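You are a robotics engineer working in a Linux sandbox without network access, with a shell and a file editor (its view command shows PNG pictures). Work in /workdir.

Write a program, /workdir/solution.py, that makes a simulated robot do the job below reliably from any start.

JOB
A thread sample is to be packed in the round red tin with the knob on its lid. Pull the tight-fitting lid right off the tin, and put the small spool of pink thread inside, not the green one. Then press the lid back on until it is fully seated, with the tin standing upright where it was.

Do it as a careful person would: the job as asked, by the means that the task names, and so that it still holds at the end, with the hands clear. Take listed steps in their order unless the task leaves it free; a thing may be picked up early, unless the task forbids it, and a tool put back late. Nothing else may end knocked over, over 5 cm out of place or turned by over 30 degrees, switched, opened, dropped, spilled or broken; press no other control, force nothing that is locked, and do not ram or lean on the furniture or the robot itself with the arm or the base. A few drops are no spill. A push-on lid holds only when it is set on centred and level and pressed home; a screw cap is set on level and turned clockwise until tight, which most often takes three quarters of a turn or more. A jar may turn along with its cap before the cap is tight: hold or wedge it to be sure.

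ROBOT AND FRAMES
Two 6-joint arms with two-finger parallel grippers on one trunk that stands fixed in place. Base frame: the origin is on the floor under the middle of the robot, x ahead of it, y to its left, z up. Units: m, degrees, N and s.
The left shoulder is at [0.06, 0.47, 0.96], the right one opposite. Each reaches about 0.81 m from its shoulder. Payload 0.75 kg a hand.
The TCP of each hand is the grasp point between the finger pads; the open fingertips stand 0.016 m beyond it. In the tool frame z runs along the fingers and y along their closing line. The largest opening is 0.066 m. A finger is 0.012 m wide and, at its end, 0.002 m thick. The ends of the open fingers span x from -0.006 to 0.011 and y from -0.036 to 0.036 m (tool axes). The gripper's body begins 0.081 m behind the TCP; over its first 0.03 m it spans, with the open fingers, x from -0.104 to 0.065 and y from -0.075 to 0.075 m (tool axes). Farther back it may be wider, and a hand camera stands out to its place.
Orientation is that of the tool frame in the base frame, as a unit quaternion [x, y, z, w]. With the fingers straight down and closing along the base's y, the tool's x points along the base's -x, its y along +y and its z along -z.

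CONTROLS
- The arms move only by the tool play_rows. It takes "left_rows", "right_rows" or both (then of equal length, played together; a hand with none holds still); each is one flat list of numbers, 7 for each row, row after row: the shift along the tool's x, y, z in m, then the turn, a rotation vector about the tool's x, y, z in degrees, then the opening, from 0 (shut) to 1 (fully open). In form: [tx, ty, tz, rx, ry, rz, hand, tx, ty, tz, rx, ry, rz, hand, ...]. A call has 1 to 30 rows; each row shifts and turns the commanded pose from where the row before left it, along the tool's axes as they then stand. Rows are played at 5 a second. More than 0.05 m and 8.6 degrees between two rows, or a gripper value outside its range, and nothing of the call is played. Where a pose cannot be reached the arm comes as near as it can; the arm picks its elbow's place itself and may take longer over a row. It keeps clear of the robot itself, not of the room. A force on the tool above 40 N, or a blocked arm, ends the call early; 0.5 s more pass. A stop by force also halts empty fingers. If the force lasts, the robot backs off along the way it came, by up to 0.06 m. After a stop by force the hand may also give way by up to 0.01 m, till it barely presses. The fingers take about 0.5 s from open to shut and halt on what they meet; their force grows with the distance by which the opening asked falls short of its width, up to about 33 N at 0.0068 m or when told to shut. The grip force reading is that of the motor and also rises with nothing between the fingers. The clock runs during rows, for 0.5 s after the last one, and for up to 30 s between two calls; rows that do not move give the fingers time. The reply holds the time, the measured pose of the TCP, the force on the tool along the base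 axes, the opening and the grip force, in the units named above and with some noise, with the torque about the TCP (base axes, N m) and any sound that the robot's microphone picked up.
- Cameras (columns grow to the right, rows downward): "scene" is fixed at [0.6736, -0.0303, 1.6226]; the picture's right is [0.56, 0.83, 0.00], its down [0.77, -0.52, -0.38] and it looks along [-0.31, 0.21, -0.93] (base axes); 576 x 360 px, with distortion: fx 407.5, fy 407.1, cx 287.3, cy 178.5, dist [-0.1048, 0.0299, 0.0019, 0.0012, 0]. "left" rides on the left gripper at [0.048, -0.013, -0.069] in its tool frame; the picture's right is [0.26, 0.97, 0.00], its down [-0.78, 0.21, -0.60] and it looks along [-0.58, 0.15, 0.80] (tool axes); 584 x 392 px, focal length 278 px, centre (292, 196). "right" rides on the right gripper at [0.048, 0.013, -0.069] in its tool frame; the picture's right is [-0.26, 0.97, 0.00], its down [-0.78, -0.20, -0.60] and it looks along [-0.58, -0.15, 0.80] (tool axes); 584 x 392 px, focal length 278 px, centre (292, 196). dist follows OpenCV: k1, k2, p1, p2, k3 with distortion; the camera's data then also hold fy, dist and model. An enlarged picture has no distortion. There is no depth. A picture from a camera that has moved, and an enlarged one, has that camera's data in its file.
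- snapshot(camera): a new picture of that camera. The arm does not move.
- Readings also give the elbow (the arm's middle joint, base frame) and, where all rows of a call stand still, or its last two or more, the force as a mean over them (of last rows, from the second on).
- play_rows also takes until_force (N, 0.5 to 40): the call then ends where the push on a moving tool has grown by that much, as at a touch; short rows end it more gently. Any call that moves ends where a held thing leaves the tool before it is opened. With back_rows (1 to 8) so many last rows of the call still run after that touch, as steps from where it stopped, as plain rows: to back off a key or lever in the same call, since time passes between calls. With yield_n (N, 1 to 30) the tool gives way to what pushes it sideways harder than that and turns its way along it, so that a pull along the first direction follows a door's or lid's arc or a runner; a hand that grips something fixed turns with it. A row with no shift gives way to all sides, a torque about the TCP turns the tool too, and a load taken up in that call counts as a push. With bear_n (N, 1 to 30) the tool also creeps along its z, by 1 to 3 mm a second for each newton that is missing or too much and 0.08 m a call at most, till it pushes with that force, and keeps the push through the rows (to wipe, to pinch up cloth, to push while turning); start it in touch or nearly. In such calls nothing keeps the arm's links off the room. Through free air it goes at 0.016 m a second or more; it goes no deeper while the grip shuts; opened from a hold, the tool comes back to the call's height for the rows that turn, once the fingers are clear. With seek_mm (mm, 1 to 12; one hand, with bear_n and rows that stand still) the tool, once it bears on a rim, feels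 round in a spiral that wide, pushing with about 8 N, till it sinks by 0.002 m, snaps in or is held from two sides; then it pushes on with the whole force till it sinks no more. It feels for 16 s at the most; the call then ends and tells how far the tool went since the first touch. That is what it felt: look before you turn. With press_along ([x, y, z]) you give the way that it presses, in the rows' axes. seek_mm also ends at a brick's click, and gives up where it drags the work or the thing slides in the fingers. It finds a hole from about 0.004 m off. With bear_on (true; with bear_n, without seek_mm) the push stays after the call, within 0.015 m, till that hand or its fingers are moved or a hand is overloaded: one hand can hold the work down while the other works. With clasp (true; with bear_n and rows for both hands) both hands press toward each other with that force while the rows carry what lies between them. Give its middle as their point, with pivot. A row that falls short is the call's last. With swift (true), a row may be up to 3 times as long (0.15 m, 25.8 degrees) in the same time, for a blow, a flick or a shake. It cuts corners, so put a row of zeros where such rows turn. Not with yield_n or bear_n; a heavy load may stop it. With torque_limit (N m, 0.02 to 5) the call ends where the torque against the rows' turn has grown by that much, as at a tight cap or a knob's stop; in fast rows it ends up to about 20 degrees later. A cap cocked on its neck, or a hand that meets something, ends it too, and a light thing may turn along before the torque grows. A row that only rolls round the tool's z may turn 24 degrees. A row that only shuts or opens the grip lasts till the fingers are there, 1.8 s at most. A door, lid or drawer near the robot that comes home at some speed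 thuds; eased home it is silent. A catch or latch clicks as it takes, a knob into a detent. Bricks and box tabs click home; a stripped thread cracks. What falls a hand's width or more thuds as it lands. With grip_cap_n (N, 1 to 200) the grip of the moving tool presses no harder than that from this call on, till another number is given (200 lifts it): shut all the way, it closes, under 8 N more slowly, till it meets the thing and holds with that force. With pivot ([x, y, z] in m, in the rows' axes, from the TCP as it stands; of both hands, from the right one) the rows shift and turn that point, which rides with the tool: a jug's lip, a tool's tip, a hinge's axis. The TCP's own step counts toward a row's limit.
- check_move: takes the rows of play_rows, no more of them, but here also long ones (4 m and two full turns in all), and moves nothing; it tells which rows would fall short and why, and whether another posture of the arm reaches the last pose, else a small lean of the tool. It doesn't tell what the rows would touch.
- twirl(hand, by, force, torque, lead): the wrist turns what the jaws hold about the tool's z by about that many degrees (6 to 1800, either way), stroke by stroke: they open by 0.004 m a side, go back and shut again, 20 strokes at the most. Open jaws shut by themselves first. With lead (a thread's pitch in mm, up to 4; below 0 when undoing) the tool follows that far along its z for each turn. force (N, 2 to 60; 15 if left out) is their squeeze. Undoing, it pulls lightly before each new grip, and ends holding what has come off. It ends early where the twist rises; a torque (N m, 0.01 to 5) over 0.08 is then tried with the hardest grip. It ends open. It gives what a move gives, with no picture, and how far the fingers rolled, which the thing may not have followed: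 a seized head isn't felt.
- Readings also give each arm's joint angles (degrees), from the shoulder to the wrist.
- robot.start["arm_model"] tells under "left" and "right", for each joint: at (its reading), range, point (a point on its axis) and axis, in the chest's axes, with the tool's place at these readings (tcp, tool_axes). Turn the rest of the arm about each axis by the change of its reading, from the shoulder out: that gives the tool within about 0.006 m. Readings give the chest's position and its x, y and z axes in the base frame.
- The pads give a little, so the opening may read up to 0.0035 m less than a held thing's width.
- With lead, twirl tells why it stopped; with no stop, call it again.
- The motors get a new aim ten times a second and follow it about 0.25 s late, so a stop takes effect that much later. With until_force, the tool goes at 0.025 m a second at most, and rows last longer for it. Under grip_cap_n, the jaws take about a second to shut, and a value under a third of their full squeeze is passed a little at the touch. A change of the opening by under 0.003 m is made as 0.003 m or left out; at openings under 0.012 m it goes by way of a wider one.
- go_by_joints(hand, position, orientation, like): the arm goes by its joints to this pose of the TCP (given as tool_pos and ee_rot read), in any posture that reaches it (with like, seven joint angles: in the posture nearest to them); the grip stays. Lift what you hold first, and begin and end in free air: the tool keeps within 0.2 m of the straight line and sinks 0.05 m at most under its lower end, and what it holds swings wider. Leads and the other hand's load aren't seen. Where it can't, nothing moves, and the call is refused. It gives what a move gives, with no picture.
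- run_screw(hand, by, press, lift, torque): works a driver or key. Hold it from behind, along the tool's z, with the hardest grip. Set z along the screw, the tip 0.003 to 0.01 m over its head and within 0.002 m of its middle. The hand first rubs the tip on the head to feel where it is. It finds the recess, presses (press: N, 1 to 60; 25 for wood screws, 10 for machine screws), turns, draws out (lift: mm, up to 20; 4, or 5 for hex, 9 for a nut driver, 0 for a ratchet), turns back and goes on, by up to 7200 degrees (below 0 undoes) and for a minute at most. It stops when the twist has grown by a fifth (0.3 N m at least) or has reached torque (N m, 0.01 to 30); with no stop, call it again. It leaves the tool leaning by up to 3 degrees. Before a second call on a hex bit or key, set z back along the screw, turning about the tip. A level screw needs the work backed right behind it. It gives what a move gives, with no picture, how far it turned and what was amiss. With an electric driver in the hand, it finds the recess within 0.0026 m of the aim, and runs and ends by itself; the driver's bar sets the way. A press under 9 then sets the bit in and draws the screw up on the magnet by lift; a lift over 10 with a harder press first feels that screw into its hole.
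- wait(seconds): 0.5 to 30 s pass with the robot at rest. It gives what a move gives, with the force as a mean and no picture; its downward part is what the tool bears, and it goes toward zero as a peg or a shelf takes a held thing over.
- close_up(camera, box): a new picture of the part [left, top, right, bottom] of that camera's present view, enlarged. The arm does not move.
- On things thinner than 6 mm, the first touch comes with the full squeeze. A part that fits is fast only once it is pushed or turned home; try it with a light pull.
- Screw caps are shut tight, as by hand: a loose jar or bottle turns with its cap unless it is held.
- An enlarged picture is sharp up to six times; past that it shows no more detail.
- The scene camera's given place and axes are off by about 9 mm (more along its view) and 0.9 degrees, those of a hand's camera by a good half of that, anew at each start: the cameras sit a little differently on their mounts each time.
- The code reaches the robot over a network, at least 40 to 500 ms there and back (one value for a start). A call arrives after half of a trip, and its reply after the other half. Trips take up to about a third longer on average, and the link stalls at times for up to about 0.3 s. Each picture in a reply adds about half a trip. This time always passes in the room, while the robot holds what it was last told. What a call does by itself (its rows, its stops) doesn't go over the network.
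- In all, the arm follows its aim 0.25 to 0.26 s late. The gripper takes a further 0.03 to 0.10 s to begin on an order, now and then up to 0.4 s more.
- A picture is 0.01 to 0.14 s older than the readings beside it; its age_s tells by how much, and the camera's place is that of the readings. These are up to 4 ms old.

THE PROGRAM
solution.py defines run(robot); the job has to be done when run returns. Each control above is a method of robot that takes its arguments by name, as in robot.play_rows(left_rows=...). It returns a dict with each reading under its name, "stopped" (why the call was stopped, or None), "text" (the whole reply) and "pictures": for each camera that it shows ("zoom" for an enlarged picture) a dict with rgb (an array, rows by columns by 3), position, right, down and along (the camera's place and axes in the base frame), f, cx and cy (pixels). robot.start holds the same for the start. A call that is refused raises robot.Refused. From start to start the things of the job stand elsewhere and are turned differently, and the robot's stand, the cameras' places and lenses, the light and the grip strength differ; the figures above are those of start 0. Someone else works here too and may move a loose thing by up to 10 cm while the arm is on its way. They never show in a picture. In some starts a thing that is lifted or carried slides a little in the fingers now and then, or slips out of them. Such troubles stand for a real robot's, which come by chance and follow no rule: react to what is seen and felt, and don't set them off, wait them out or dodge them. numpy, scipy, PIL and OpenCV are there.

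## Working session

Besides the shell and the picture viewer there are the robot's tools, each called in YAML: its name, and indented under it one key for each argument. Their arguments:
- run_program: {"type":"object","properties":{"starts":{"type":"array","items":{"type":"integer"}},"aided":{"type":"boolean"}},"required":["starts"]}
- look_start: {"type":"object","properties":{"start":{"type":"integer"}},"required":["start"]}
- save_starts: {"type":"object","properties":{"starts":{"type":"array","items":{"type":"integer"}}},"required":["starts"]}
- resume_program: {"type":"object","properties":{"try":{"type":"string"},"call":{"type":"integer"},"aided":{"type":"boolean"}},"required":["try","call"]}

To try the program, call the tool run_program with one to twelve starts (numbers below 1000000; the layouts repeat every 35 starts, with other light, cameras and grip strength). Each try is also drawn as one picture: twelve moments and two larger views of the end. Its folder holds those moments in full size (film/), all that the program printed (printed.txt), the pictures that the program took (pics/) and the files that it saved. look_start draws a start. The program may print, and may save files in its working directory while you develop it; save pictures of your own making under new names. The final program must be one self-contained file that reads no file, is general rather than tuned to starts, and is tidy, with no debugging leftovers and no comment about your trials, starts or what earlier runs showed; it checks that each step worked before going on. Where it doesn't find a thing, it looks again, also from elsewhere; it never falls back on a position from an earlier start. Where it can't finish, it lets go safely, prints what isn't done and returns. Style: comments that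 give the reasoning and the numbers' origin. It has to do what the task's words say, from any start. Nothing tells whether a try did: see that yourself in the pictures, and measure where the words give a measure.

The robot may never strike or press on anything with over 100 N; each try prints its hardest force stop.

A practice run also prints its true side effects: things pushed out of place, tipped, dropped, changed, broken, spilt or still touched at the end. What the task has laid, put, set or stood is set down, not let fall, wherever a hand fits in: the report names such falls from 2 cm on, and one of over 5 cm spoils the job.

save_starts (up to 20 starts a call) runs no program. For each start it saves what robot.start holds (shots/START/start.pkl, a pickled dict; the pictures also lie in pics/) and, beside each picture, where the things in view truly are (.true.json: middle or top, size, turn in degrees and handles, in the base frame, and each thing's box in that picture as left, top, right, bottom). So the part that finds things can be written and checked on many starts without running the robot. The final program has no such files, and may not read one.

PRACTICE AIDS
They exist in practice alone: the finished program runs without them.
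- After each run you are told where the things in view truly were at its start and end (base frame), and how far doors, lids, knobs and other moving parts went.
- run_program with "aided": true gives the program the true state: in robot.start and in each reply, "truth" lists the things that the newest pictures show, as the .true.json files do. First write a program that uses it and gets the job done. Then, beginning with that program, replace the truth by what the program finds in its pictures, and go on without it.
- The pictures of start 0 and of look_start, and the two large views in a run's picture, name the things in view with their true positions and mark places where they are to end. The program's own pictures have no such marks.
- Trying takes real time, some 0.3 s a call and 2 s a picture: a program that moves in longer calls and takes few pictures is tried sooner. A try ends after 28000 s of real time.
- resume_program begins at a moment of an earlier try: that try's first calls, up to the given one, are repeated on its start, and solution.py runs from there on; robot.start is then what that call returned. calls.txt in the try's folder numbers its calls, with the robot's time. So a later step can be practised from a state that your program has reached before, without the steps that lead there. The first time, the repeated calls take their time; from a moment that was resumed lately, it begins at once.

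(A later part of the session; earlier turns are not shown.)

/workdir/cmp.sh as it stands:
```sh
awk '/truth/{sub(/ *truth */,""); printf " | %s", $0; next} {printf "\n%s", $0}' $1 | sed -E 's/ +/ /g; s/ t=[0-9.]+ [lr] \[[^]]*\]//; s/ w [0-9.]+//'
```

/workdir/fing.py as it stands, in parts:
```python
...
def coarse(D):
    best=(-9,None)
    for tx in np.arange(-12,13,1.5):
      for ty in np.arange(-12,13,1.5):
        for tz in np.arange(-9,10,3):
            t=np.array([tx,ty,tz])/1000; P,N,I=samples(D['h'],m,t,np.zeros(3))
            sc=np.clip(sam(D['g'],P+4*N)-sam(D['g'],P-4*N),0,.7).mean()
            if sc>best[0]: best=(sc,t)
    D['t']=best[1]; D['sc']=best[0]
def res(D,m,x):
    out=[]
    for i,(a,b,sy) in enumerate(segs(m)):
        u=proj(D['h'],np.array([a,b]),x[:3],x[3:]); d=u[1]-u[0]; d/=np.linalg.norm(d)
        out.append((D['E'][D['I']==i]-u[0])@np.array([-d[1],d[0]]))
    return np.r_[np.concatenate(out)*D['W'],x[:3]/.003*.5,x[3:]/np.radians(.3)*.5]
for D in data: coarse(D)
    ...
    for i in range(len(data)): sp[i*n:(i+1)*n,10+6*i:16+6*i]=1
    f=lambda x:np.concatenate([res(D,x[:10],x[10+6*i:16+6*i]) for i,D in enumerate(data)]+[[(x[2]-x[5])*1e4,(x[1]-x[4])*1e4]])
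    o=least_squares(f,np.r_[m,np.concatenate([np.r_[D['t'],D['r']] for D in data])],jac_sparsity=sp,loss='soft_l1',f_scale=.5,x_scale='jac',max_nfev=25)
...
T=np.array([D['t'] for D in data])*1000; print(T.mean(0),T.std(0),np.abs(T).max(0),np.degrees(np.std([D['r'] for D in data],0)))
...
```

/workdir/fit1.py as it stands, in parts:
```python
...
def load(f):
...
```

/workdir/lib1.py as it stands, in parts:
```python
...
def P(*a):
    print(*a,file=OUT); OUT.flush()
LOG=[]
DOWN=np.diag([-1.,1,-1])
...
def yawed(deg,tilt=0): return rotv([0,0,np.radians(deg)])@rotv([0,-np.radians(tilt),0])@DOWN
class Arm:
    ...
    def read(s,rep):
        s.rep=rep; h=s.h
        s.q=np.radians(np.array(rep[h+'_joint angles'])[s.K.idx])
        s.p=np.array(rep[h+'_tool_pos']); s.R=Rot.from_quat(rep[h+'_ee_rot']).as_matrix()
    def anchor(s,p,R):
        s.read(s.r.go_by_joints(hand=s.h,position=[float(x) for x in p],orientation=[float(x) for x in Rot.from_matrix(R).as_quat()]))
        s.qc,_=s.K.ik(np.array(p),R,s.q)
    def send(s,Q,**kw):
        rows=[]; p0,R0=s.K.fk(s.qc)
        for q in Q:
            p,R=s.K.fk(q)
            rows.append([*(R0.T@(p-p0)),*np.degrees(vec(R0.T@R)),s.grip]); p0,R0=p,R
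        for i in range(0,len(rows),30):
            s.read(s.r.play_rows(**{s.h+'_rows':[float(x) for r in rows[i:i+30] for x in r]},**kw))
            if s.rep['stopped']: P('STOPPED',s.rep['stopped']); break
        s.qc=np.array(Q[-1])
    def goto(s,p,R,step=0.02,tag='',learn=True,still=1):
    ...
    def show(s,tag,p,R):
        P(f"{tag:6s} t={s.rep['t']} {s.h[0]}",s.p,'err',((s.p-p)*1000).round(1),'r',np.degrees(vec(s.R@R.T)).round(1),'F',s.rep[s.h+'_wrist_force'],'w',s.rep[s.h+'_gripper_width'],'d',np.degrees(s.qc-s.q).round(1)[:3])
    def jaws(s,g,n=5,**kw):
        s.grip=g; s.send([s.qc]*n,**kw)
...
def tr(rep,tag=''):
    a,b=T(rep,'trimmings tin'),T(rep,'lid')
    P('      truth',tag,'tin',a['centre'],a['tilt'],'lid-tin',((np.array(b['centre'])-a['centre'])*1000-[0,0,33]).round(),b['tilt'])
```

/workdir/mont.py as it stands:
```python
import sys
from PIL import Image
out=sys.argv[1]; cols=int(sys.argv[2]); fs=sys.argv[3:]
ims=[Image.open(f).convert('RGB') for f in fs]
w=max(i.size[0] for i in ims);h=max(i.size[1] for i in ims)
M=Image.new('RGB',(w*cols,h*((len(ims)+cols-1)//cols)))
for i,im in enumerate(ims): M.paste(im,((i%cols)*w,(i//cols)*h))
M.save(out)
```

```bash
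cd /workdir; sed -i 's/\[\[(x\[2\]-x\[5\])\*1e4,(x\[1\]-x\[4\])\*1e4\]\]/[[(x[1]-.033)*1e6,(x[4]-.033)*1e6]]/; s/x\[:3\]\/.003/x[:3]\/.0045/; s/^m=np.array.*/m=np.array([.0095,.033,.016,0,.033,.016,.21,.42,-.34,0.09])/; s/np.arange(-12,13,1.5)/np.arange(-15,15.1,1.5)/g; s/np.arange(-9,10,3)/np.arange(-12,13,3)/' fing.py; python3 fing.py | head -6
cat > rec.py <<'E'
import pickle as _pk, cv2 as _cv
class Rec:
    """Development only: records every reply."""
    def __init__(s,robot):
        s._r=robot; s.Refused=robot.Refused; s.start=robot.start; s.log=[]; s.tag=''; s.state=None
        s._keep('start',{},robot.start)
    def _keep(s,name,kw,rep):
        d={k:v for k,v in rep.items() if k not in('pictures',)}
        if 'truth' in d: d['truth']=[t for t in d['truth'] if t['name'] in('trimmings tin','lid','thread spool')]
        d['pictures']={c:{**p,'rgb':_cv.imencode('.png',p['rgb'])[1]} for c,p in rep.get('pictures',{}).items()}
        if 't' in rep: s.state={k:v for k,v in rep.items() if k not in('pictures','text','truth','arm_model')}
        s.log.append(dict(call=name,kw=kw,rep=d,tag=s.tag,state=s.state))
    def __getattr__(s,name):
        f=getattr(s._r,name)
        def g(**kw):
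            rep=f(**kw); s._keep(name,kw,rep); return rep
        return g
    def save(s): _pk.dump(s.log,open('rec.pkl','wb'))
E
cat > e6.py <<'E'
def run(robot):
    robot=Rec(robot)
    try: go(robot)
    finally: robot.save(); pickle.dump(LOG,open('log.pkl','wb'))
def go(robot):
    SH={'left':np.array([.06,.47]),'right':np.array([.06,-.47])}
    def snap(c,tag):
        robot.tag=tag; return robot.snapshot(camera=c)
    def ori(h,p,tilt): return yawed(np.degrees(np.arctan2(p[1]-SH[h][1],p[0]-.06)),tilt)
    def need(h,p):
        r=np.linalg.norm(p[:2]-SH[h])
        for t in range(0,61,5):
            if np.hypot(r-.2*np.sin(np.radians(t)),p[2]+.2*np.cos(np.radians(t))-.96)<.59: return t
        return 99
    A={h:Arm(robot,h) for h in SH}
    def park(h): A[h].anchor([.27,SH[h][1]*1.1,1.03],DOWN)
    for h in A: park(h)
    r=snap('scene','parked')
    k=np.array(T(r,'lid')['centre']); k[2]=0.83
    def pink(r): return np.array([t for t in r['truth'] if t['name']=='thread spool' and np.linalg.norm(np.array(t['centre'][:2])-k[:2]-[0,-.35])>.005][0]['centre'])
    s=pink(r)
    h='left' if k[1]>0 else 'right'; a=A[h]
    tilt=need(h,k+[0,0,.08]); R=ori(h,k,tilt); P('tilt',tilt)
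    def tcp(R,p): return p-R@[.004,0,0]
    a.anchor(tcp(R,k)+[0,0,0.08],R); snap(h,'lid80')
    a.goto(tcp(R,k)+[0,0,0.03],R,tag='above'); snap(h,'lid30')
    a.goto(tcp(R,k)+[0,0,0.002],R,step=.005,tag='down'); snap(h,'lid0')
    a.jaws(0); a.show('shut',k,R); tr(a.rep); snap(h,'held0')
    p0=a.p.copy()
    a.goto(p0+[0,0,.03],R,step=.004,tag='up'); tr(a.rep); snap(h,'held30'); snap('scene','held30')
    if h=='left': spot=k+[0,.21,0]
    else:
        C=[k+[dx,dy,0] for dx in np.arange(-.02,.101,.01) for dy in np.arange(-.55,-.1,.01)]
        spot=max(C,key=lambda c:min(np.linalg.norm((c-s)[:2])-.1,np.linalg.norm((c-k-[0,-.35,0])[:2])-.1,np.linalg.norm((c-k)[:2])-.17,.04)-.05*np.linalg.norm(c-k))
    R2=ori(h,spot,tilt); p1=spot+R2@R.T@(p0-k)
    a.goto(p1+[0,0,.03],R2,tag='side'); snap(h,'side')
    a.goto(p1+[0,0,-.046],R2,step=.008,tag='set',learn=False); tr(a.rep); snap(h,'set')
    a.jaws(1); tr(a.rep); snap(h,'tlid0')
    a.goto(p1+[0,0,-.016],R2,tag='up'); snap(h,'tlid30')
    a.goto(p1+[0,0,.08],R2,tag='up'); snap(h,'tlid120')
    park(h); r=snap('scene','open'); s=pink(r)
    def carry(g,s,to,last):
        b=A[g]; t=max(need(g,s+[0,0,.05]),need(g,to+[0,0,.08])); Rs=ori(g,s,t); P('carry',g,t)
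        s=np.r_[s[:2],.781]
        b.anchor(tcp(Rs,s)-Rs[:,2]*.13,Rs); r=snap(g,'sp130')
        s=np.r_[pink(r)[:2],.781]
        b.goto(tcp(Rs,s)-Rs[:,2]*.07,Rs,tag='sp70'); r=snap(g,'sp70')
        s=np.r_[pink(r)[:2],.781]
        b.goto(tcp(Rs,s)-Rs[:,2]*.035,Rs,tag='sp35'); snap(g,'sp35')
        b.goto(tcp(Rs,s),Rs,step=.006,tag='sp0'); snap(g,'sp0')
        b.jaws(0); b.show('shut',s,Rs); snap(g,'spheld')
        b.goto(tcp(Rs,s)+[0,0,.085],Rs,tag='up'); snap(g,'spup')
        Rt=ori(g,to,t); to=np.r_[to[:2],.782]
        b.goto(tcp(Rt,to)+[0,0,.085],Rt,tag='over'); snap(g,'spover')
        b.goto(tcp(Rt,to),Rt,step=.01,tag='lower',learn=False); snap(g,'splow')
        b.jaws(.75); b.goto(tcp(Rt,to)+[0,0,.085],Rt,tag='up'); b.jaws(1,3); r=snap(g,'spdone' if last else 'sprelay')
        b.goto(tcp(Rt,to)-Rt[:,2]*.16,Rt,tag='up')
        park(g); return r
    o='right' if h=='left' else 'left'
    if max(need(h,s+[0,0,.05]),need(h,k))<=30: carry(h,s,k-[0,0,.05],1)
    elif max(need(o,s+[0,0,.05]),need(o,k))<=30: carry(o,s,k-[0,0,.05],1)
    else:
        mid=np.array([k[0]-.06,0.01,.78]); r=carry(o,s,mid,0); carry(h,pink(r),k-[0,0,.05],1)
    snap('scene','packed')
    k=np.r_[T(a.rep,'trimmings tin')['centre'][:2],.83]
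    a.anchor(tcp(R,k)+[0,0,0.08],R); snap(h,'rim80')
    a.goto(tcp(R,k)+[0,0,0.02],R,tag='rim'); snap(h,'rim20')
    a.goto(tcp(R,k)+[0,0,0.0],R,tag='rim'); snap(h,'rim0')
    a.goto(tcp(R,k)+[0,0,0.04],R,tag='rim')
    a.goto(p1+[0,0,.04],R2,tag='side'); r=snap(h,'tlid86')
    a.goto(p1+[0,0,-.016],R2,tag='dn')
    a.goto(p1+[0,0,-.046],R2,step=.005,tag='dn'); a.jaws(0); snap(h,'theld')
    a.goto(p1+[0,0,.03],R2,tag='up')
    a.goto(p0+[0,0,.03],R,tag='back'); snap('scene','back')
    for i in range(2):
        e=np.array(T(a.rep,'trimmings tin')['centre'])-T(a.rep,'lid')['centre']
        e[2]=0.78+0.033+(0.024,0.018)[i]-T(a.rep,'lid')['centre'][2]
        a.goto(a.p+e,R,step=.004,tag='align'); tr(a.rep); snap(h,'align')
    e=np.array(T(a.rep,'trimmings tin')['centre'])-T(a.rep,'lid')['centre']; e[2]=0.813-T(a.rep,'lid')['centre'][2]
    tgt=a.p+e
    a.goto(tgt,R,step=.003,tag='lower',learn=False); tr(a.rep)
    for i in range(2):
        a.send([a.qc+np.radians([0,.6*(j+1),0,0,0,0])/2 for j in range(2)]); a.show('press',tgt,R); tr(a.rep)
    snap(h,'pressed'); a.goto(a.p+[0,0,.001],R,tag='ease',learn=False); a.jaws(1)
    a.goto(a.p+[0,0,.03],R,tag='up'); snap(h,'end30')
    a.goto(a.p+[0,0,.05],R,tag='up'); snap(h,'end80')
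    park(h); snap('scene','end')
E
cat kin.py lib1.py rec.py e6.py > solution.py
```

```text
[ 0.0097  0.033   0.0156 -0.0004  0.033   0.0156  0.2017  0.4488 -0.3125  0.0744] 0.13628084124327425 0.46475459661282215
[ 0.0097  0.033   0.0154 -0.0004  0.033   0.0154  0.2023  0.443  -0.3104  0.0734] 0.1345431395110554 0.4699181811759558
[ 0.0097  0.033   0.0154 -0.0004  0.033   0.0154  0.2008  0.4477 -0.3103  0.0736] 0.08114498760532785 0.4816210513062126
[ 0.0097  0.033   0.0154 -0.0004  0.033   0.0154  0.2025  0.443  -0.3098  0.0733] 0.06915018743638508 0.4861263022036959
[ 0.0097  0.033   0.0153 -0.0004  0.033   0.0154  0.2005  0.4484 -0.3103  0.0737] 0.0684235247966988 0.487430011874027
[-0.0648 -0.1734  0.1995] [4.3442 2.7918 5.348 ] [14.0804  6.0902 15.6142] [0.2061 0.2211 0.3493]
```

run_program:
  starts: [0,12,18,28]
  aided: true

```text
start 0: the program crashed; ended at 55 s after 41 calls; force stops 1, the hardest at 40 N; side effects: none; picture: runs/008_start0/film.png
truly, at the start (base frame, m): trimmings tin middle [0.505, 0.211, 0.78], turned -90.0 degrees; thread spool middle [0.538, -0.076, 0.771], turned 6.0 degrees; lid middle [0.505, 0.211, 0.813], turned -90.0 degrees; thread spool middle [0.505, -0.139, 0.771], turned -90.0 degrees
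truly, at the end (base frame, m): trimmings tin middle [0.505, 0.21, 0.78], turned -90.0 degrees; thread spool middle [0.614, -0.058, 0.771], turned 4.0 degrees; thread spool middle [0.505, -0.139, 0.771], turned -90.0 degrees; planner back cover middle [0.833, -0.068, 0.755], turned to 184.8 degrees (shut 0.0, open 190.0); disc planner middle [0.831, 0.031, 0.766], turned -89.0 degrees; floral sheet middle [0.798, -0.216, 0.751], its own corners [[0.654, -0.208, 0.75], [0.751, -0.36, 0.75], [0.949, -0.233, 0.75], [0.852, -0.081, 0.755]], 100% lying open; card list page middle [0.798, 0.136, 0.758], its own corners [[0.676, 0.226, 0.754], [0.684, 0.046, 0.762], [0.919, 0.057, 0.763], [0.911, 0.236, 0.754]], 100% lying open; cards divider middle [0.799, 0.137, 0.757], its own corners [[0.677, 0.224, 0.753], [0.687, 0.044, 0.762], [0.921, 0.057, 0.762], [0.911, 0.237, 0.753]], 100% lying open; card list page middle [0.8, 0.135, 0.758], its own corners [[0.677, 0.223, 0.753], [0.688, 0.044, 0.762], [0.923, 0.059, 0.762], [0.911, 0.238, 0.753]], 100% lying open; lid middle [0.506, 0.422, 0.767], turned -66.0 degrees; lined notes page middle [0.829, 0.118, 0.758], its own corners [[0.709, 0.211, 0.753], [0.713, 0.031, 0.763], [0.948, 0.037, 0.763], [0.944, 0.217, 0.753]], 100% lying open; menu divider middle [0.83, 0.12, 0.757], its own corners [[0.709, 0.211, 0.752], [0.713, 0.031, 0.762], [0.948, 0.037, 0.762], [0.943, 0.226, 0.752]], 100% lying open; planner front cover middle [0.828, 0.13, 0.755], turned to 184.8 degrees (shut -2.0, open 190.0); striped divider middle [0.829, -0.242, 0.752], its own corners [[0.718, -0.15, 0.754], [0.705, -0.329, 0.751], [0.94, -0.346, 0.751], [0.952, -0.166, 0.752]], 100% lying open; tree page middle [0.83, -0.241, 0.751], its own corners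 [[0.719, -0.149, 0.753], [0.707, -0.329, 0.751], [0.941, -0.345, 0.751], [0.954, -0.166, 0.752]], 100% lying open; budget divider middle [0.836, -0.245, 0.751], its own corners [[0.724, -0.153, 0.753], [0.712, -0.332, 0.751], [0.946, -0.348, 0.75], [0.958, -0.168, 0.751]], 100% lying open
truly, parts that move: planner front cover turns from -2 (shut) to 190 (open) degrees: 184.8 at the start, 184.8 to 184.8 on the way, 184.8 at the end; planner back cover turns from 0 (shut) to 190 (open) degrees: 184.8 at the start, 184.8 to 184.8 on the way, 184.8 at the end
Traceback (most recent call last):
  File "solution.py", line 115, in run
    try: go(robot)
         ~~^^^^^^^
  File "solution.py", line 175, in go
    mid=np.array([k[0]-.06,0.01,.78]); r=carry(o,s,mid,0); carry(h,pink(r),k-[0,0,.05],1)
                                         ~~~~~^^^^^^^^^^^
  File "solution.py", line 167, in carry
    b.goto(tcp(Rt,to),Rt,step=.01,tag='lower',learn=False); snap(g,'splow')
    ~~~~~~^^^^^^^^^^^^^^^^^^^^^^^^^^^^^^^^^^^^^^^^^^^^^^^^
  File "solution.py", line 79, in goto
    s.send(Q+[Q[-1]]*still)
    ~~~~~~^^^^^^^^^^^^^^^^^
  File "solution.py", line 59, in send
    s.read(s.r.play_rows(**{s.h+'_rows':[float(x) for r in rows[i:i+30] for x in r]},**kw))
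           ~~~~~~~~~~~~~^^^^^^^^^^^^^^^^^^^^^^^^^^^^^^^^^^^^^^^^^^^^^^^^^^^^^^^^^^^^^^^^^^
  File "solution.py", line 110, in g
    rep=f(**kw); s._keep(name,kw,rep); return rep
Refused: row 1 steps farther than a row can; nothing moved

start 12: the program crashed; ended at 4 s after 3 calls; force stops 0; side effects: none; picture: runs/008_start12/film.png
truly, at the start (base frame, m): trimmings tin middle [0.455, 0.037, 0.78], turned -90.0 degrees; thread spool middle [0.374, -0.087, 0.771], turned -161.0 degrees; lid middle [0.455, 0.037, 0.813], turned -90.0 degrees; thread spool middle [0.455, -0.313, 0.771], turned -90.0 degrees
truly, at the end (base frame, m): trimmings tin middle [0.455, 0.037, 0.78], turned -90.0 degrees; thread spool middle [0.374, -0.087, 0.771], turned -161.0 degrees; mug middle [0.415, -0.7, 0.797], turned -110.0 degrees; thread spool middle [0.455, -0.313, 0.771], turned -90.0 degrees; teaspoon middle [0.5, -0.765, 0.757], turned -2.0 degrees
Traceback (most recent call last):
  File "solution.py", line 115, in run
    try: go(robot)
         ~~^^^^^^^
  File "solution.py", line 131, in go
    k=np.array(T(r,'lid')['centre']); k[2]=0.83
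               ~^^^^^^^^^
  File "solution.py", line 91, in T
    return [t for t in rep['truth'] if t['name']==name][0]
           ~~~~~~~~~~~~~~~~~~~~~~~~~~~~~~~~~~~~~~~~~~~~^^^
IndexError: list index out of range

start 18: the program crashed; ended at 5 s after 3 calls; force stops 0; side effects: none; picture: runs/008_start18/film.png
truly, at the start (base frame, m): trimmings tin middle [0.505, -0.112, 0.78], turned -90.0 degrees; thread spool middle [0.473, -0.237, 0.771], turned -156.0 degrees; lid middle [0.505, -0.112, 0.813], turned -90.0 degrees; thread spool middle [0.505, -0.462, 0.771], turned -90.0 degrees
truly, at the end (base frame, m): trimmings tin middle [0.505, -0.112, 0.78], turned -90.0 degrees; thread spool middle [0.473, -0.237, 0.771], turned -156.0 degrees; thread spool middle [0.505, -0.462, 0.771], turned -90.0 degrees; mug middle [0.465, -0.75, 0.797], turned -110.0 degrees
Traceback (most recent call last):
  File "solution.py", line 115, in run
    try: go(robot)
         ~~^^^^^^^
  File "solution.py", line 131, in go
    k=np.array(T(r,'lid')['centre']); k[2]=0.83
               ~^^^^^^^^^
  File "solution.py", line 91, in T
    return [t for t in rep['truth'] if t['name']==name][0]
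           ~~~~~~~~~~~~~~~~~~~~~~~~~~~~~~~~~~~~~~~~~~~~^^^
IndexError: list index out of range

start 28: the program crashed; ended at 4 s after 3 calls; force stops 0; side effects: none; picture: runs/008_start28/film.png
truly, at the start (base frame, m): trimmings tin middle [0.45, 0.15, 0.78], turned -90.0 degrees; thread spool middle [0.534, 0.036, 0.771], turned 157.0 degrees; lid middle [0.45, 0.15, 0.813], turned -90.0 degrees; thread spool middle [0.45, -0.2, 0.771], turned -90.0 degrees; birch stick middle [0.626, 0.382, 0.757], turned -152.0 degrees; floral sheet middle [0.698, -0.166, 0.751], its own corners [[0.554, -0.158, 0.75], [0.651, -0.31, 0.75], [0.849, -0.183, 0.75], [0.752, -0.031, 0.755]], 100% lying open; planner back cover middle [0.733, -0.018, 0.755], turned to 184.8 degrees (shut 0.0, open 190.0)
truly, at the end (base frame, m): trimmings tin middle [0.45, 0.15, 0.78], turned -90.0 degrees; thread spool middle [0.534, 0.036, 0.771], turned 157.0 degrees; mug middle [0.365, -0.65, 0.797], turned -110.0 degrees; teaspoon middle [0.45, -0.715, 0.757], turned -2.0 degrees; thread spool middle [0.45, -0.2, 0.771], turned -90.0 degrees; plywood plaque middle [0.53, 0.76, 0.752], turned -87.0 degrees
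truly, parts that move: planner back cover turns from 0 (shut) to 190 (open) degrees: 184.8 at the start, 184.8 to 184.8 on the way, 184.8 at the end
Traceback (most recent call last):
  File "solution.py", line 115, in run
    try: go(robot)
         ~~^^^^^^^
  File "solution.py", line 131, in go
    k=np.array(T(r,'lid')['centre']); k[2]=0.83
               ~^^^^^^^^^
  File "solution.py", line 91, in T
    return [t for t in rep['truth'] if t['name']==name][0]
           ~~~~~~~~~~~~~~~~~~~~~~~~~~~~~~~~~~~~~~~~~~~~^^^
IndexError: list index out of range
```

```bash
cd /workdir; sh cmp.sh runs/008_start0/out.txt | cut -c1-200 | tail -12; python3 - <<'E'
import pickle
L=pickle.load(open('runs/008_start0/rec.pkl','rb'))
for e in L:
    if e['call']=='snapshot': print(e['tag'],[t['centre'] for t in e['rep']['truth'] if t['name']=='thread spool'],end='; ')
print(L[-1]['rep']['text'][:600])
E
python3 mont.py pics/m.png 3 runs/008_start{12,18,28}/pics/003_scene.png; ls runs/008_start12/pics
```

```text
side err [0.1 0.8 0.1] r [ 0.2 -0.4 -0.5] F [16.2, -2.9, -5.6] d [-0.1 -2.4 -0.2]
set err [ 0.3 1. -0.3] r [ 0.2 -0.1 0.2] F [2.3, 0.3, 5.3] d [-0.1 -0.4 -0.1] | tin [0.505, 0.21, 0.78] 0 lid-tin [ 1. 212. -46.] 0 | tin [0.505, 0.21, 0.78] 0 lid-tin [ 1. 212. -46.] 0
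up err [2.1 0.8 1. ] r [ 0.1 -0.2 0.1] F [-1.2, 0.0, -9.5] d [-0. -2.6 -0.5]
up err [-0.1 -0.4 0.1] r [-0.1 0.1 0.1] F [-1.8, 0.2, -9.4] d [-0.1 -2.5 -0.7]
carry right 10
sp70 err [ 1.1 -0.4 -0. ] r [-0.1 -0. 0.2] F [4.1, 2.5, 7.0] d [ 0.2 -0.4 0.3]
sp35 err [-31.1 -21.4 68.5] r [ 4.1 -5.4 0.2] F [24.9, 20.0, -1.6] d [-0.3 -2.6 -1.3]
sp0 err [-24. -20.6 114.9] r [ 6.3 -8.8 -0.5] F [15.2, 11.5, 1.2] d [-0.1 -2.1 -0.1]
shut err [-20.4 -17.8 123.3] r [ 6.6 -9.2 -0.4] F [-11.0, -7.7, -2.4] d [-0.1 -2.2 1.4]
up err [-47.4 -33.7 25.1] r [ 2.1 -2.7 0. ] F [26.7, 19.8, -0.5] d [ 0. -2.1 -2.4]
STOPPED stopped in row 7 (right hand): the force on the tool passed its limit at 40 N (the readings are from after the stop); the commanded pose is now the measured one
over err [ 82.9 -63.4 16.5] r [ 1.9 -2.2 -7.8] F [-23.4, -20.7, -3.7] d [ 9.7 -1.1 3.4]
parked [[0.538, -0.076, 0.771]]; lid80 [[0.538, -0.076, 0.771]]; lid30 [[0.538, -0.076, 0.771]]; lid0 [[0.538, -0.076, 0.771]]; held0 [[0.538, -0.076, 0.771]]; held30 [[0.538, -0.076, 0.771]]; held30 [[0.538, -0.076, 0.771]]; side [[0.538, -0.076, 0.771]]; set [[0.538, -0.076, 0.771]]; tlid0 [[0.538, -0.076, 0.771]]; tlid30 [[0.538, -0.076, 0.771]]; tlid120 [[0.538, -0.076, 0.771]]; open [[0.538, -0.076, 0.771]]; sp130 [[0.538, -0.076, 0.771], [0.505, -0.139, 0.771]]; sp70 [[0.614, -0.058, 0.771], [0.505, -0.139, 0.771]]; sp35 [[0.614, -0.058, 0.771], [0.505, -0.139, 0.771]]; sp0 [[0.614, -0.058, 0.771], [0.505, -0.139, 0.771]]; spheld [[0.614, -0.058, 0.771], [0.505, -0.139, 0.771]]; spup [[0.614, -0.058, 0.771], [0.505, -0.139, 0.771]]; spover [[0.614, -0.058, 0.771], [0.505, -0.139, 0.771]]; taken
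000_left.json
000_left.png
000_right.json
000_right.png
000_scene.json
000_scene.png
003_scene.json
003_scene.png
```

View /workdir/runs/008_start0/film.png

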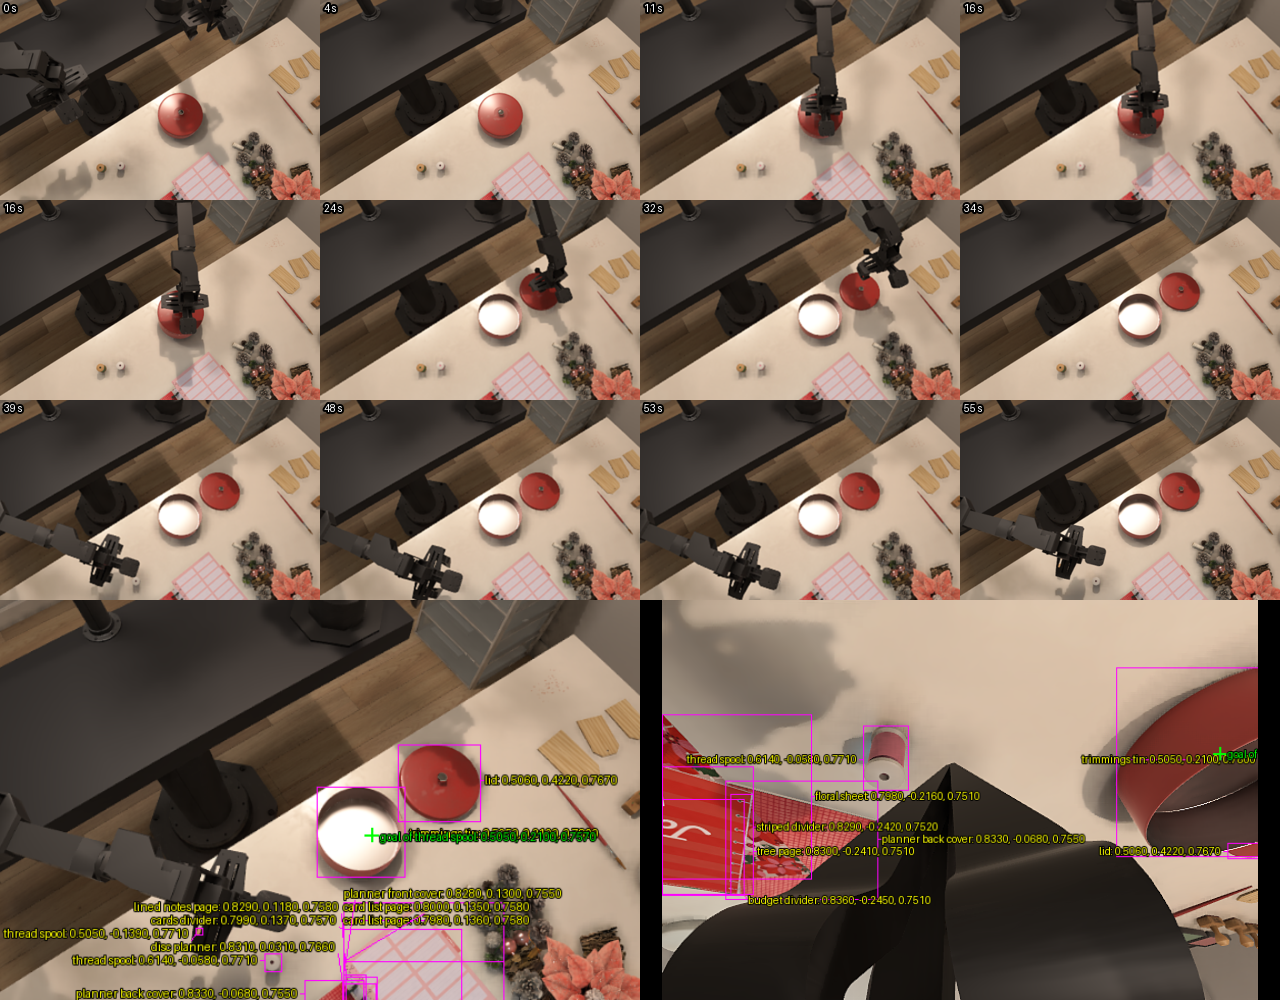

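View /workdir/pics/m.png

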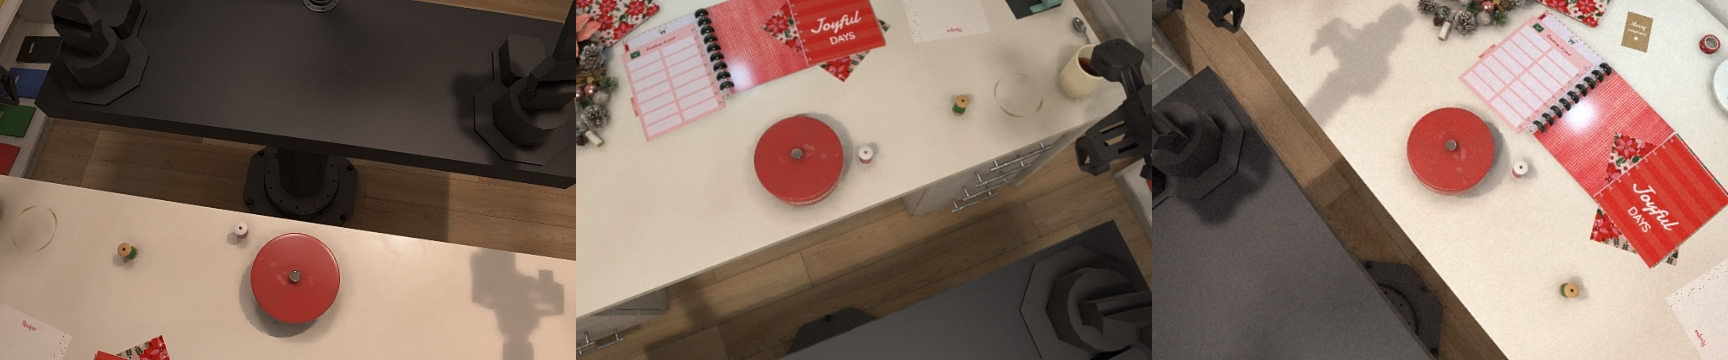

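```bash
cd /workdir; python3 - <<'E'
s=open('lib1.py').read()
s=s.replace("""            if s.rep['stopped']: P('STOPPED',s.rep['stopped']); break
""","""            if s.rep['stopped']: P('STOPPED',s.rep['stopped']); s.qc=s.q.copy(); return
""")
s=s.replace("""    return [t for t in rep['truth'] if t['name']==name][0]
""","""    for t in rep['truth']: CACHE[t['name']]=t
    return CACHE[name]
CACHE={}
""")
open('lib1.py','w').write(s)
s=open('e6.py').read()
s=s.replace("    r=snap('scene','parked')\n","    T(robot.start,'lid'); r=snap('scene','parked')\n")
s=s.replace("<.59:","<.583:")
s=s.replace("""        s=np.r_[pink(r)[:2],.781]
        b.goto(tcp(Rs,s)-Rs[:,2]*.07,Rs,tag='sp70'); r=snap(g,'sp70')
        s=np.r_[pink(r)[:2],.781]
""","""        b.goto(tcp(Rs,s)-Rs[:,2]*.07,Rs,tag='sp70'); r=snap(g,'sp70')
        if np.linalg.norm(pink(r)[:2]-s[:2])>.005:
            P('MOVED'); b.goto(tcp(Rs,s)-Rs[:,2]*.13,Rs,tag='up'); return carry(g,pink(r),to,last)
""")
s=s.replace("""    def pink(r): return np.array([t for t in r['truth'] if t['name']=='thread spool' and np.linalg.norm(np.array(t['centre'][:2])-k[:2]-[0,-.35])>.005][0]['centre'])
""","""    green=k[:2]+[0,-.35]
    def pink(r):
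        for t in r['truth']:
            if t['name']=='thread spool' and np.linalg.norm(np.array(t['centre'][:2])-green)>.005: CACHE['pink']=t
        return np.array(CACHE['pink']['centre'])
    pink(robot.start)
""")
open('e6.py','w').write(s)
E
cat kin.py lib1.py rec.py e6.py > solution.py
```

```text
(no output)
```

run_program:
  starts: [0,12,18,28]
  aided: true

```text
start 0: the program ran to its end; ended at 149 s after 103 calls; force stops 0; side effects: none; picture: runs/009_start0/film.png
truly, at the start (base frame, m): trimmings tin middle [0.505, 0.211, 0.78], turned -90.0 degrees; thread spool middle [0.538, -0.076, 0.771], turned 6.0 degrees; lid middle [0.505, 0.211, 0.813], turned -90.0 degrees; thread spool middle [0.505, -0.139, 0.771], turned -90.0 degrees
truly, at the end (base frame, m): trimmings tin middle [0.505, 0.21, 0.78], turned -90.0 degrees; mug middle [0.465, -0.7, 0.797], turned -110.0 degrees; lid middle [0.505, 0.21, 0.813], turned -91.0 degrees
truly, parts that move: planner front cover turns from -2 (shut) to 190 (open) degrees: 184.8 at the start, 184.8 to 184.8 on the way, 184.8 at the end; planner back cover turns from 0 (shut) to 190 (open) degrees: 184.8 at the start, 184.8 to 184.8 on the way, 184.8 at the end

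start 12: the program ran to its end; ended at 123 s after 86 calls; force stops 0; side effects: none; picture: runs/009_start12/film.png
truly, at the start (base frame, m): trimmings tin middle [0.455, 0.037, 0.78], turned -90.0 degrees; thread spool middle [0.374, -0.087, 0.771], turned -161.0 degrees; lid middle [0.455, 0.037, 0.813], turned -90.0 degrees; thread spool middle [0.455, -0.313, 0.771], turned -90.0 degrees
truly, at the end (base frame, m): mug middle [0.415, -0.7, 0.797], turned -110.0 degrees; thread spool middle [0.455, -0.313, 0.771], turned -90.0 degrees; teaspoon middle [0.5, -0.765, 0.757], turned -2.0 degrees
truly, parts that move: planner front cover turns from -2 (shut) to 190 (open) degrees: 184.8 at the start, 184.8 to 184.8 on the way, 184.8 at the end; planner back cover turns from 0 (shut) to 190 (open) degrees: 184.8 at the start, 184.8 to 184.8 on the way, 184.8 at the end

start 18: the program crashed; ended at 171 s after 80 calls; force stops 0; side effects: none; picture: runs/009_start18/film.png
truly, at the start (base frame, m): trimmings tin middle [0.505, -0.112, 0.78], turned -90.0 degrees; thread spool middle [0.473, -0.237, 0.771], turned -156.0 degrees; lid middle [0.505, -0.112, 0.813], turned -90.0 degrees; thread spool middle [0.505, -0.462, 0.771], turned -90.0 degrees
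truly, at the end (base frame, m): trimmings tin middle [0.504, -0.109, 0.78], turned -90.0 degrees; thread spool middle [0.504, -0.107, 0.775], turned -148.0 degrees
truly, parts that move: planner back cover turns from 0 (shut) to 190 (open) degrees: 184.8 at the start, 184.8 to 184.8 on the way, 184.8 at the end; planner front cover turns from -2 (shut) to 190 (open) degrees: 184.8 at the start, 184.8 to 184.8 on the way, 184.8 at the end; top right pedestal drawer slides from 0 (shut) to 393 (open) mm: 0 at the start, 0 to 0 on the way, 0 at the end
Traceback (most recent call last):
  File "solution.py", line 117, in run
    try: go(robot)
         ~~^^^^^^^
  File "solution.py", line 204, in go
    a.goto(a.p+[0,0,.03],R,tag='up'); snap(h,'end30')
    ~~~~~~^^^^^^^^^^^^^^^^^^^^^^^^^^
  File "solution.py", line 79, in goto
    s.send(Q+[Q[-1]]*still)
    ~~~~~~^^^^^^^^^^^^^^^^^
  File "solution.py", line 59, in send
    s.read(s.r.play_rows(**{s.h+'_rows':[float(x) for r in rows[i:i+30] for x in r]},**kw))
           ~~~~~~~~~~~~~^^^^^^^^^^^^^^^^^^^^^^^^^^^^^^^^^^^^^^^^^^^^^^^^^^^^^^^^^^^^^^^^^^
  File "solution.py", line 112, in g
    rep=f(**kw); s._keep(name,kw,rep); return rep
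Refused: row 5 steps farther than a row can; nothing moved

start 28: the program crashed; ended at 55 s after 42 calls; force stops 0; side effects: trim tin was pushed out of place; thread is still touched; picture: runs/009_start28/film.png
truly, at the start (base frame, m): trimmings tin middle [0.45, 0.15, 0.78], turned -90.0 degrees; thread spool middle [0.534, 0.036, 0.771], turned 157.0 degrees; lid middle [0.45, 0.15, 0.813], turned -90.0 degrees; thread spool middle [0.45, -0.2, 0.771], turned -90.0 degrees; birch stick middle [0.626, 0.382, 0.757], turned -152.0 degrees; floral sheet middle [0.698, -0.166, 0.751], its own corners [[0.554, -0.158, 0.75], [0.651, -0.31, 0.75], [0.849, -0.183, 0.75], [0.752, -0.031, 0.755]], 100% lying open; planner back cover middle [0.733, -0.018, 0.755], turned to 184.8 degrees (shut 0.0, open 190.0)
truly, at the end (base frame, m): trimmings tin middle [0.503, 0.161, 0.78], turned -129.0 degrees; thread spool middle [0.445, 0.035, 0.772], turned 154.0 degrees; thread spool middle [0.45, -0.2, 0.771], turned -90.0 degrees; disc planner middle [0.731, 0.081, 0.766], turned -89.0 degrees; planner back cover middle [0.733, -0.018, 0.755], turned to 184.9 degrees (shut 0.0, open 190.0); mug middle [0.365, -0.65, 0.797], turned -110.0 degrees; cards divider middle [0.699, 0.187, 0.758], its own corners [[0.577, 0.274, 0.751], [0.587, 0.094, 0.758], [0.821, 0.107, 0.762], [0.811, 0.287, 0.753]], 100% lying open; card list page middle [0.7, 0.185, 0.758], its own corners [[0.577, 0.273, 0.751], [0.589, 0.093, 0.759], [0.823, 0.109, 0.762], [0.811, 0.288, 0.753]], 100% lying open; card list page middle [0.7, 0.186, 0.758], its own corners [[0.577, 0.274, 0.752], [0.588, 0.095, 0.759], [0.822, 0.109, 0.763], [0.812, 0.288, 0.754]],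 100% lying open; lined notes page middle [0.729, 0.168, 0.758], its own corners [[0.609, 0.261, 0.753], [0.613, 0.081, 0.763], [0.848, 0.087, 0.763], [0.844, 0.267, 0.753]], 100% lying open; menu divider middle [0.73, 0.17, 0.757], its own corners [[0.609, 0.261, 0.752], [0.613, 0.081, 0.762], [0.848, 0.087, 0.762], [0.843, 0.276, 0.752]], 100% lying open; planner front cover middle [0.728, 0.18, 0.755], turned to 184.9 degrees (shut -2.0, open 190.0); floral sheet middle [0.698, -0.166, 0.751], its own corners [[0.554, -0.158, 0.75], [0.651, -0.31, 0.75], [0.849, -0.183, 0.75], [0.752, -0.031, 0.755]], 100% lying open; lid middle [0.449, 0.358, 0.767], turned -66.0 degrees; striped divider middle [0.729, -0.192, 0.752], its own corners [[0.618, -0.1, 0.754], [0.605, -0.279, 0.751], [0.84, -0.296, 0.751], [0.852, -0.116, 0.752]], 100% lying open; tree page middle [0.73, -0.191, 0.751], its own corners [[0.619, -0.099, 0.753], [0.607, -0.279, 0.751], [0.841, -0.295, 0.751], [0.854, -0.116, 0.752]], 100% lying open
truly, parts that move: planner back cover turns from 0 (shut) to 190 (open) degrees: 184.8 at the start, 184.8 to 184.9 on the way, 184.9 at the end; planner front cover turns from -2 (shut) to 190 (open) degrees: 184.8 at the start, 184.8 to 184.9 on the way, 184.9 at the end
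Traceback (most recent call last):
  File "solution.py", line 117, in run
    try: go(robot)
         ~~^^^^^^^
  File "solution.py", line 179, in go
    if max(need(h,s+[0,0,.05]),need(h,k))<=30: carry(h,s,k-[0,0,.05],1)
                                               ~~~~~^^^^^^^^^^^^^^^^^^^
  File "solution.py", line 167, in carry
    P('MOVED'); b.goto(tcp(Rs,s)-Rs[:,2]*.13,Rs,tag='up'); return carry(g,pink(r),to,last)
                                                                  ~~~~~^^^^^^^^^^^^^^^^^^^
  File "solution.py", line 171, in carry
    b.goto(tcp(Rs,s)+[0,0,.085],Rs,tag='up'); snap(g,'spup')
    ~~~~~~^^^^^^^^^^^^^^^^^^^^^^^^^^^^^^^^^^
  File "solution.py", line 79, in goto
    s.send(Q+[Q[-1]]*still)
    ~~~~~~^^^^^^^^^^^^^^^^^
  File "solution.py", line 59, in send
    s.read(s.r.play_rows(**{s.h+'_rows':[float(x) for r in rows[i:i+30] for x in r]},**kw))
           ~~~~~~~~~~~~~^^^^^^^^^^^^^^^^^^^^^^^^^^^^^^^^^^^^^^^^^^^^^^^^^^^^^^^^^^^^^^^^^^
  File "solution.py", line 112, in g
    rep=f(**kw); s._keep(name,kw,rep); return rep
Refused: row 1 steps farther than a row can; nothing moved
```

```bash
cd /workdir; sh cmp.sh runs/009_start28/out.txt | cut -c1-200 | tail -12; echo; sh cmp.sh runs/009_start18/out.txt | cut -c1-200 | tail -14; python3 - <<'E'
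import pickle
L=pickle.load(open('runs/009_start28/rec.pkl','rb'))
for e in L[-14:]:
    print(e['call'],e['tag'],[(t['centre']) for t in e['rep']['truth'] if t['name']!='lid'],e['state']['left_joint angles'],e['state']['left_tool_pos'],e['state']['left_gripper_width'])
E
```

```text
set err [-1.7 0.4 0.2] r [0. 0.3 0.3] F [-4.2, 1.2, 7.3] d [-0.2 -0.2 -0.2] | tin [0.452, 0.153, 0.78] 0 lid-tin [ -3. 206. -45.] 1 | tin [0.452, 0.153, 0.78] 0 lid-tin [ -3. 205. -46.] 0
up err [ 2. -0.1 2.2] r [ 0.1 -0.2 0. ] F [-1.7, 1.2, -9.1] d [ 0.1 -2.4 -0.5]
up err [ 0.1 -0.1 1.1] r [-0.1 -0.6 0.1] F [-1.2, 1.8, -8.9] d [ 0.1 -2. -1.1]
carry left 20
sp70 err [-0.4 0.7 -1.4] r [0.5 0.4 0. ] F [-17.8, 17.6, 1.7] d [ 0.1 -0.6 -0.3]
MOVED
up err [-1.4 0.1 -6.4] r [0.7 0.8 0. ] F [19.5, -16.4, -2.7] d [-0. -3.1 0.4]
carry left 5
sp70 err [ 0.8 0.4 -1.4] r [ 0.1 0.2 -0. ] F [0.6, -0.8, 4.9] d [ 0.2 -0.7 0.3]
sp35 err [ 2.4 -2.2 10.8] r [-0.6 -1.2 0.3] F [11.3, -14.3, 16.6] d [-0. 0.5 0.2]
sp0 err [ 4.7 -19.6 40.7] r [-4.2 -3.3 -1.1] F [-8.6, 3.8, 24.8] d [-1. 3.3 0.5]
shut err [ 8.2 -18.9 31. ] r [-3.5 -2.4 -0.2] F [-11.1, 8.2, 20.4] d [-0.7 2.1 0.9]

rim err [-1.2 0.5 -0.3] r [-0.1 0.2 0.1] F [3.4, 3.5, 5.7] d [-0.2 -0.4 0.2]
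rim err [ 0.5 1.3 -0.3] r [-0.3 0.4 -0.2] F [-2.3, -2.2, -8.9] d [-0.2 -3.4 -0.2]
side err [1.4 1.8 0. ] r [-0.2 0.1 0.2] F [-27.1, -6.9, -2.5] d [-0.2 -1.2 0.5]
dn err [ 0.5 -0.7 1.7] r [-0. -0.3 0.1] F [8.0, 4.0, 5.3] d [-0.1 -0.7 0.1]
dn err [ 1.8 -0.3 3. ] r [ 0. -0.4 -0.1] F [6.2, 1.5, 5.1] d [-0.1 -0.6 0.3]
STOPPED stopped in row 8 (right hand): the held thing left the tool; the commanded pose is now the measured one
up err [-0.2 -1. -7.1] r [-0.1 0. 0.1] F [9.6, 3.1, 2.2] d [0. 0. 0.]
back err [ 1.8 -1.4 12.3] r [ 0.3 -1.4 -0.5] F [-21.5, -17.2, -2.1] d [ 0.2 1.1 -1.1]
align err [-31.3 -50.3 -21.2] r [-1. -0.7 0.2] F [9.7, 13.4, -2.7] d [-0.1 -0.7 -2.3] | tin [0.504, -0.109, 0.78] 0 lid-tin [ 98. -193. -46.] 0
align err [ -41.9 -134.3 -45.2] r [-0.6 -0.5 -0.3] F [-2.3, -8.1, -6.7] d [-0.2 -0.5 -2.5] | tin [0.504, -0.109, 0.78] 0 lid-tin [ 98. -193. -46.] 0
lower err [ -17.5 -167.3 -65.8] r [-0.9 0.2 0.1] F [3.7, 24.4, 4.6] d [ -0.2 9.6 -22.2] | tin [0.504, -0.109, 0.78] 0 lid-tin [ 98. -193. -46.] 0
press err [ -17.7 -167.1 -68.6] r [-0.9 0.2 0.1] F [1.9, 22.3, 3.9] d [ -0.2 10.2 -22.8] | tin [0.504, -0.109, 0.78] 0 lid-tin [ 98. -193. -46.] 0
press err [ -17.8 -167.5 -69.9] r [-1.1 0.2 0.1] F [0.1, -8.9, -2.2] d [ -0.2 10.8 -23. ] | tin [0.504, -0.109, 0.78] 0 lid-tin [ 98. -193. -46.] 0
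ease err [ 3.3 3.6 -7.3] r [ 0.3 -0.9 -0.4] F [3.5, 38.1, 3.1] d [-0.1 -2. -0.8]
snapshot sp130 [[0.452, 0.153, 0.78], [0.534, 0.036, 0.771], [0.45, -0.2, 0.771]] [42.3, 40.7, 0.0, 61.8, 0.1, 59.4, -0.4] [0.5008, 0.0686, 0.8945] 0.066
play_rows sp130 [[0.452, 0.153, 0.78], [0.446, 0.037, 0.771], [0.45, -0.2, 0.771]] [42.5, 49.0, 0.0, 55.8, -0.1, 55.9, 0.0] [0.5187, 0.0503, 0.8467] 0.066
snapshot sp70 [[0.452, 0.153, 0.78], [0.446, 0.037, 0.771], [0.45, -0.2, 0.771]] [42.5, 49.0, 0.0, 55.8, -0.1, 55.9, 0.0] [0.5187, 0.0503, 0.8467] 0.066
play_rows sp70 [[0.452, 0.153, 0.78], [0.446, 0.037, 0.771], [0.45, -0.2, 0.771]] [42.6, 41.1, 0.0, 60.4, 0.0, 59.6, 0.1] [0.5026, 0.0636, 0.8981] 0.066
go_by_joints sp70 [[0.452, 0.153, 0.78], [0.446, 0.037, 0.771], [0.45, -0.2, 0.771]] [48.1, 45.8, 0.0, 49.1, 0.2, 80.9, 0.0] [0.4406, 0.0451, 0.9021] 0.066
snapshot sp130 [[0.452, 0.153, 0.78], [0.446, 0.037, 0.771], [0.45, -0.2, 0.771]] [48.1, 45.8, 0.0, 49.1, 0.2, 80.9, 0.0] [0.4406, 0.0451, 0.9021] 0.066
play_rows sp130 [[0.452, 0.153, 0.78], [0.446, 0.037, 0.771], [0.45, -0.2, 0.771]] [48.2, 49.7, 0.0, 51.9, 0.2, 73.6, -0.2] [0.4454, 0.039, 0.8497] 0.066
snapshot sp70 [[0.452, 0.153, 0.78], [0.446, 0.037, 0.771], [0.45, -0.2, 0.771]] [48.2, 49.7, 0.0, 51.9, 0.2, 73.6, -0.2] [0.4454, 0.039, 0.8497] 0.066
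play_rows sp70 [[0.451, 0.151, 0.783], [0.446, 0.037, 0.771], [0.45, -0.2, 0.771]] [48.4, 51.5, 0.0, 52.9, -0.6, 69.4, 0.6] [0.449, 0.0341, 0.827] 0.0658
snapshot sp35 [[0.451, 0.151, 0.783], [0.446, 0.037, 0.771], [0.45, -0.2, 0.771]] [48.4, 51.5, 0.0, 52.9, -0.6, 69.4, 0.6] [0.449, 0.0341, 0.827] 0.0658
play_rows sp35 [[0.454, 0.133, 0.81], [0.446, 0.037, 0.771], [0.45, -0.2, 0.771]] [49.1, 53.0, 0.0, 51.3, 0.4, 65.3, -0.4] [0.4534, 0.0144, 0.822] 0.0653
snapshot sp0 [[0.454, 0.133, 0.81], [0.446, 0.037, 0.771], [0.45, -0.2, 0.771]] [49.1, 53.0, 0.0, 51.3, 0.4, 65.3, -0.4] [0.4534, 0.0144, 0.822] 0.0653
play_rows sp0 [[0.503, 0.161, 0.78], [0.445, 0.035, 0.772], [0.45, -0.2, 0.771]] [48.8, 54.2, 0.0, 50.9, 0.5, 65.7, 0.1] [0.4542, 0.0181, 0.812] 0.0
snapshot spheld [[0.503, 0.161, 0.78], [0.445, 0.035, 0.772], [0.45, -0.2, 0.771]] [48.8, 54.2, 0.0, 50.9, 0.5, 65.7, 0.1] [0.4542, 0.0181, 0.812] 0.0
```

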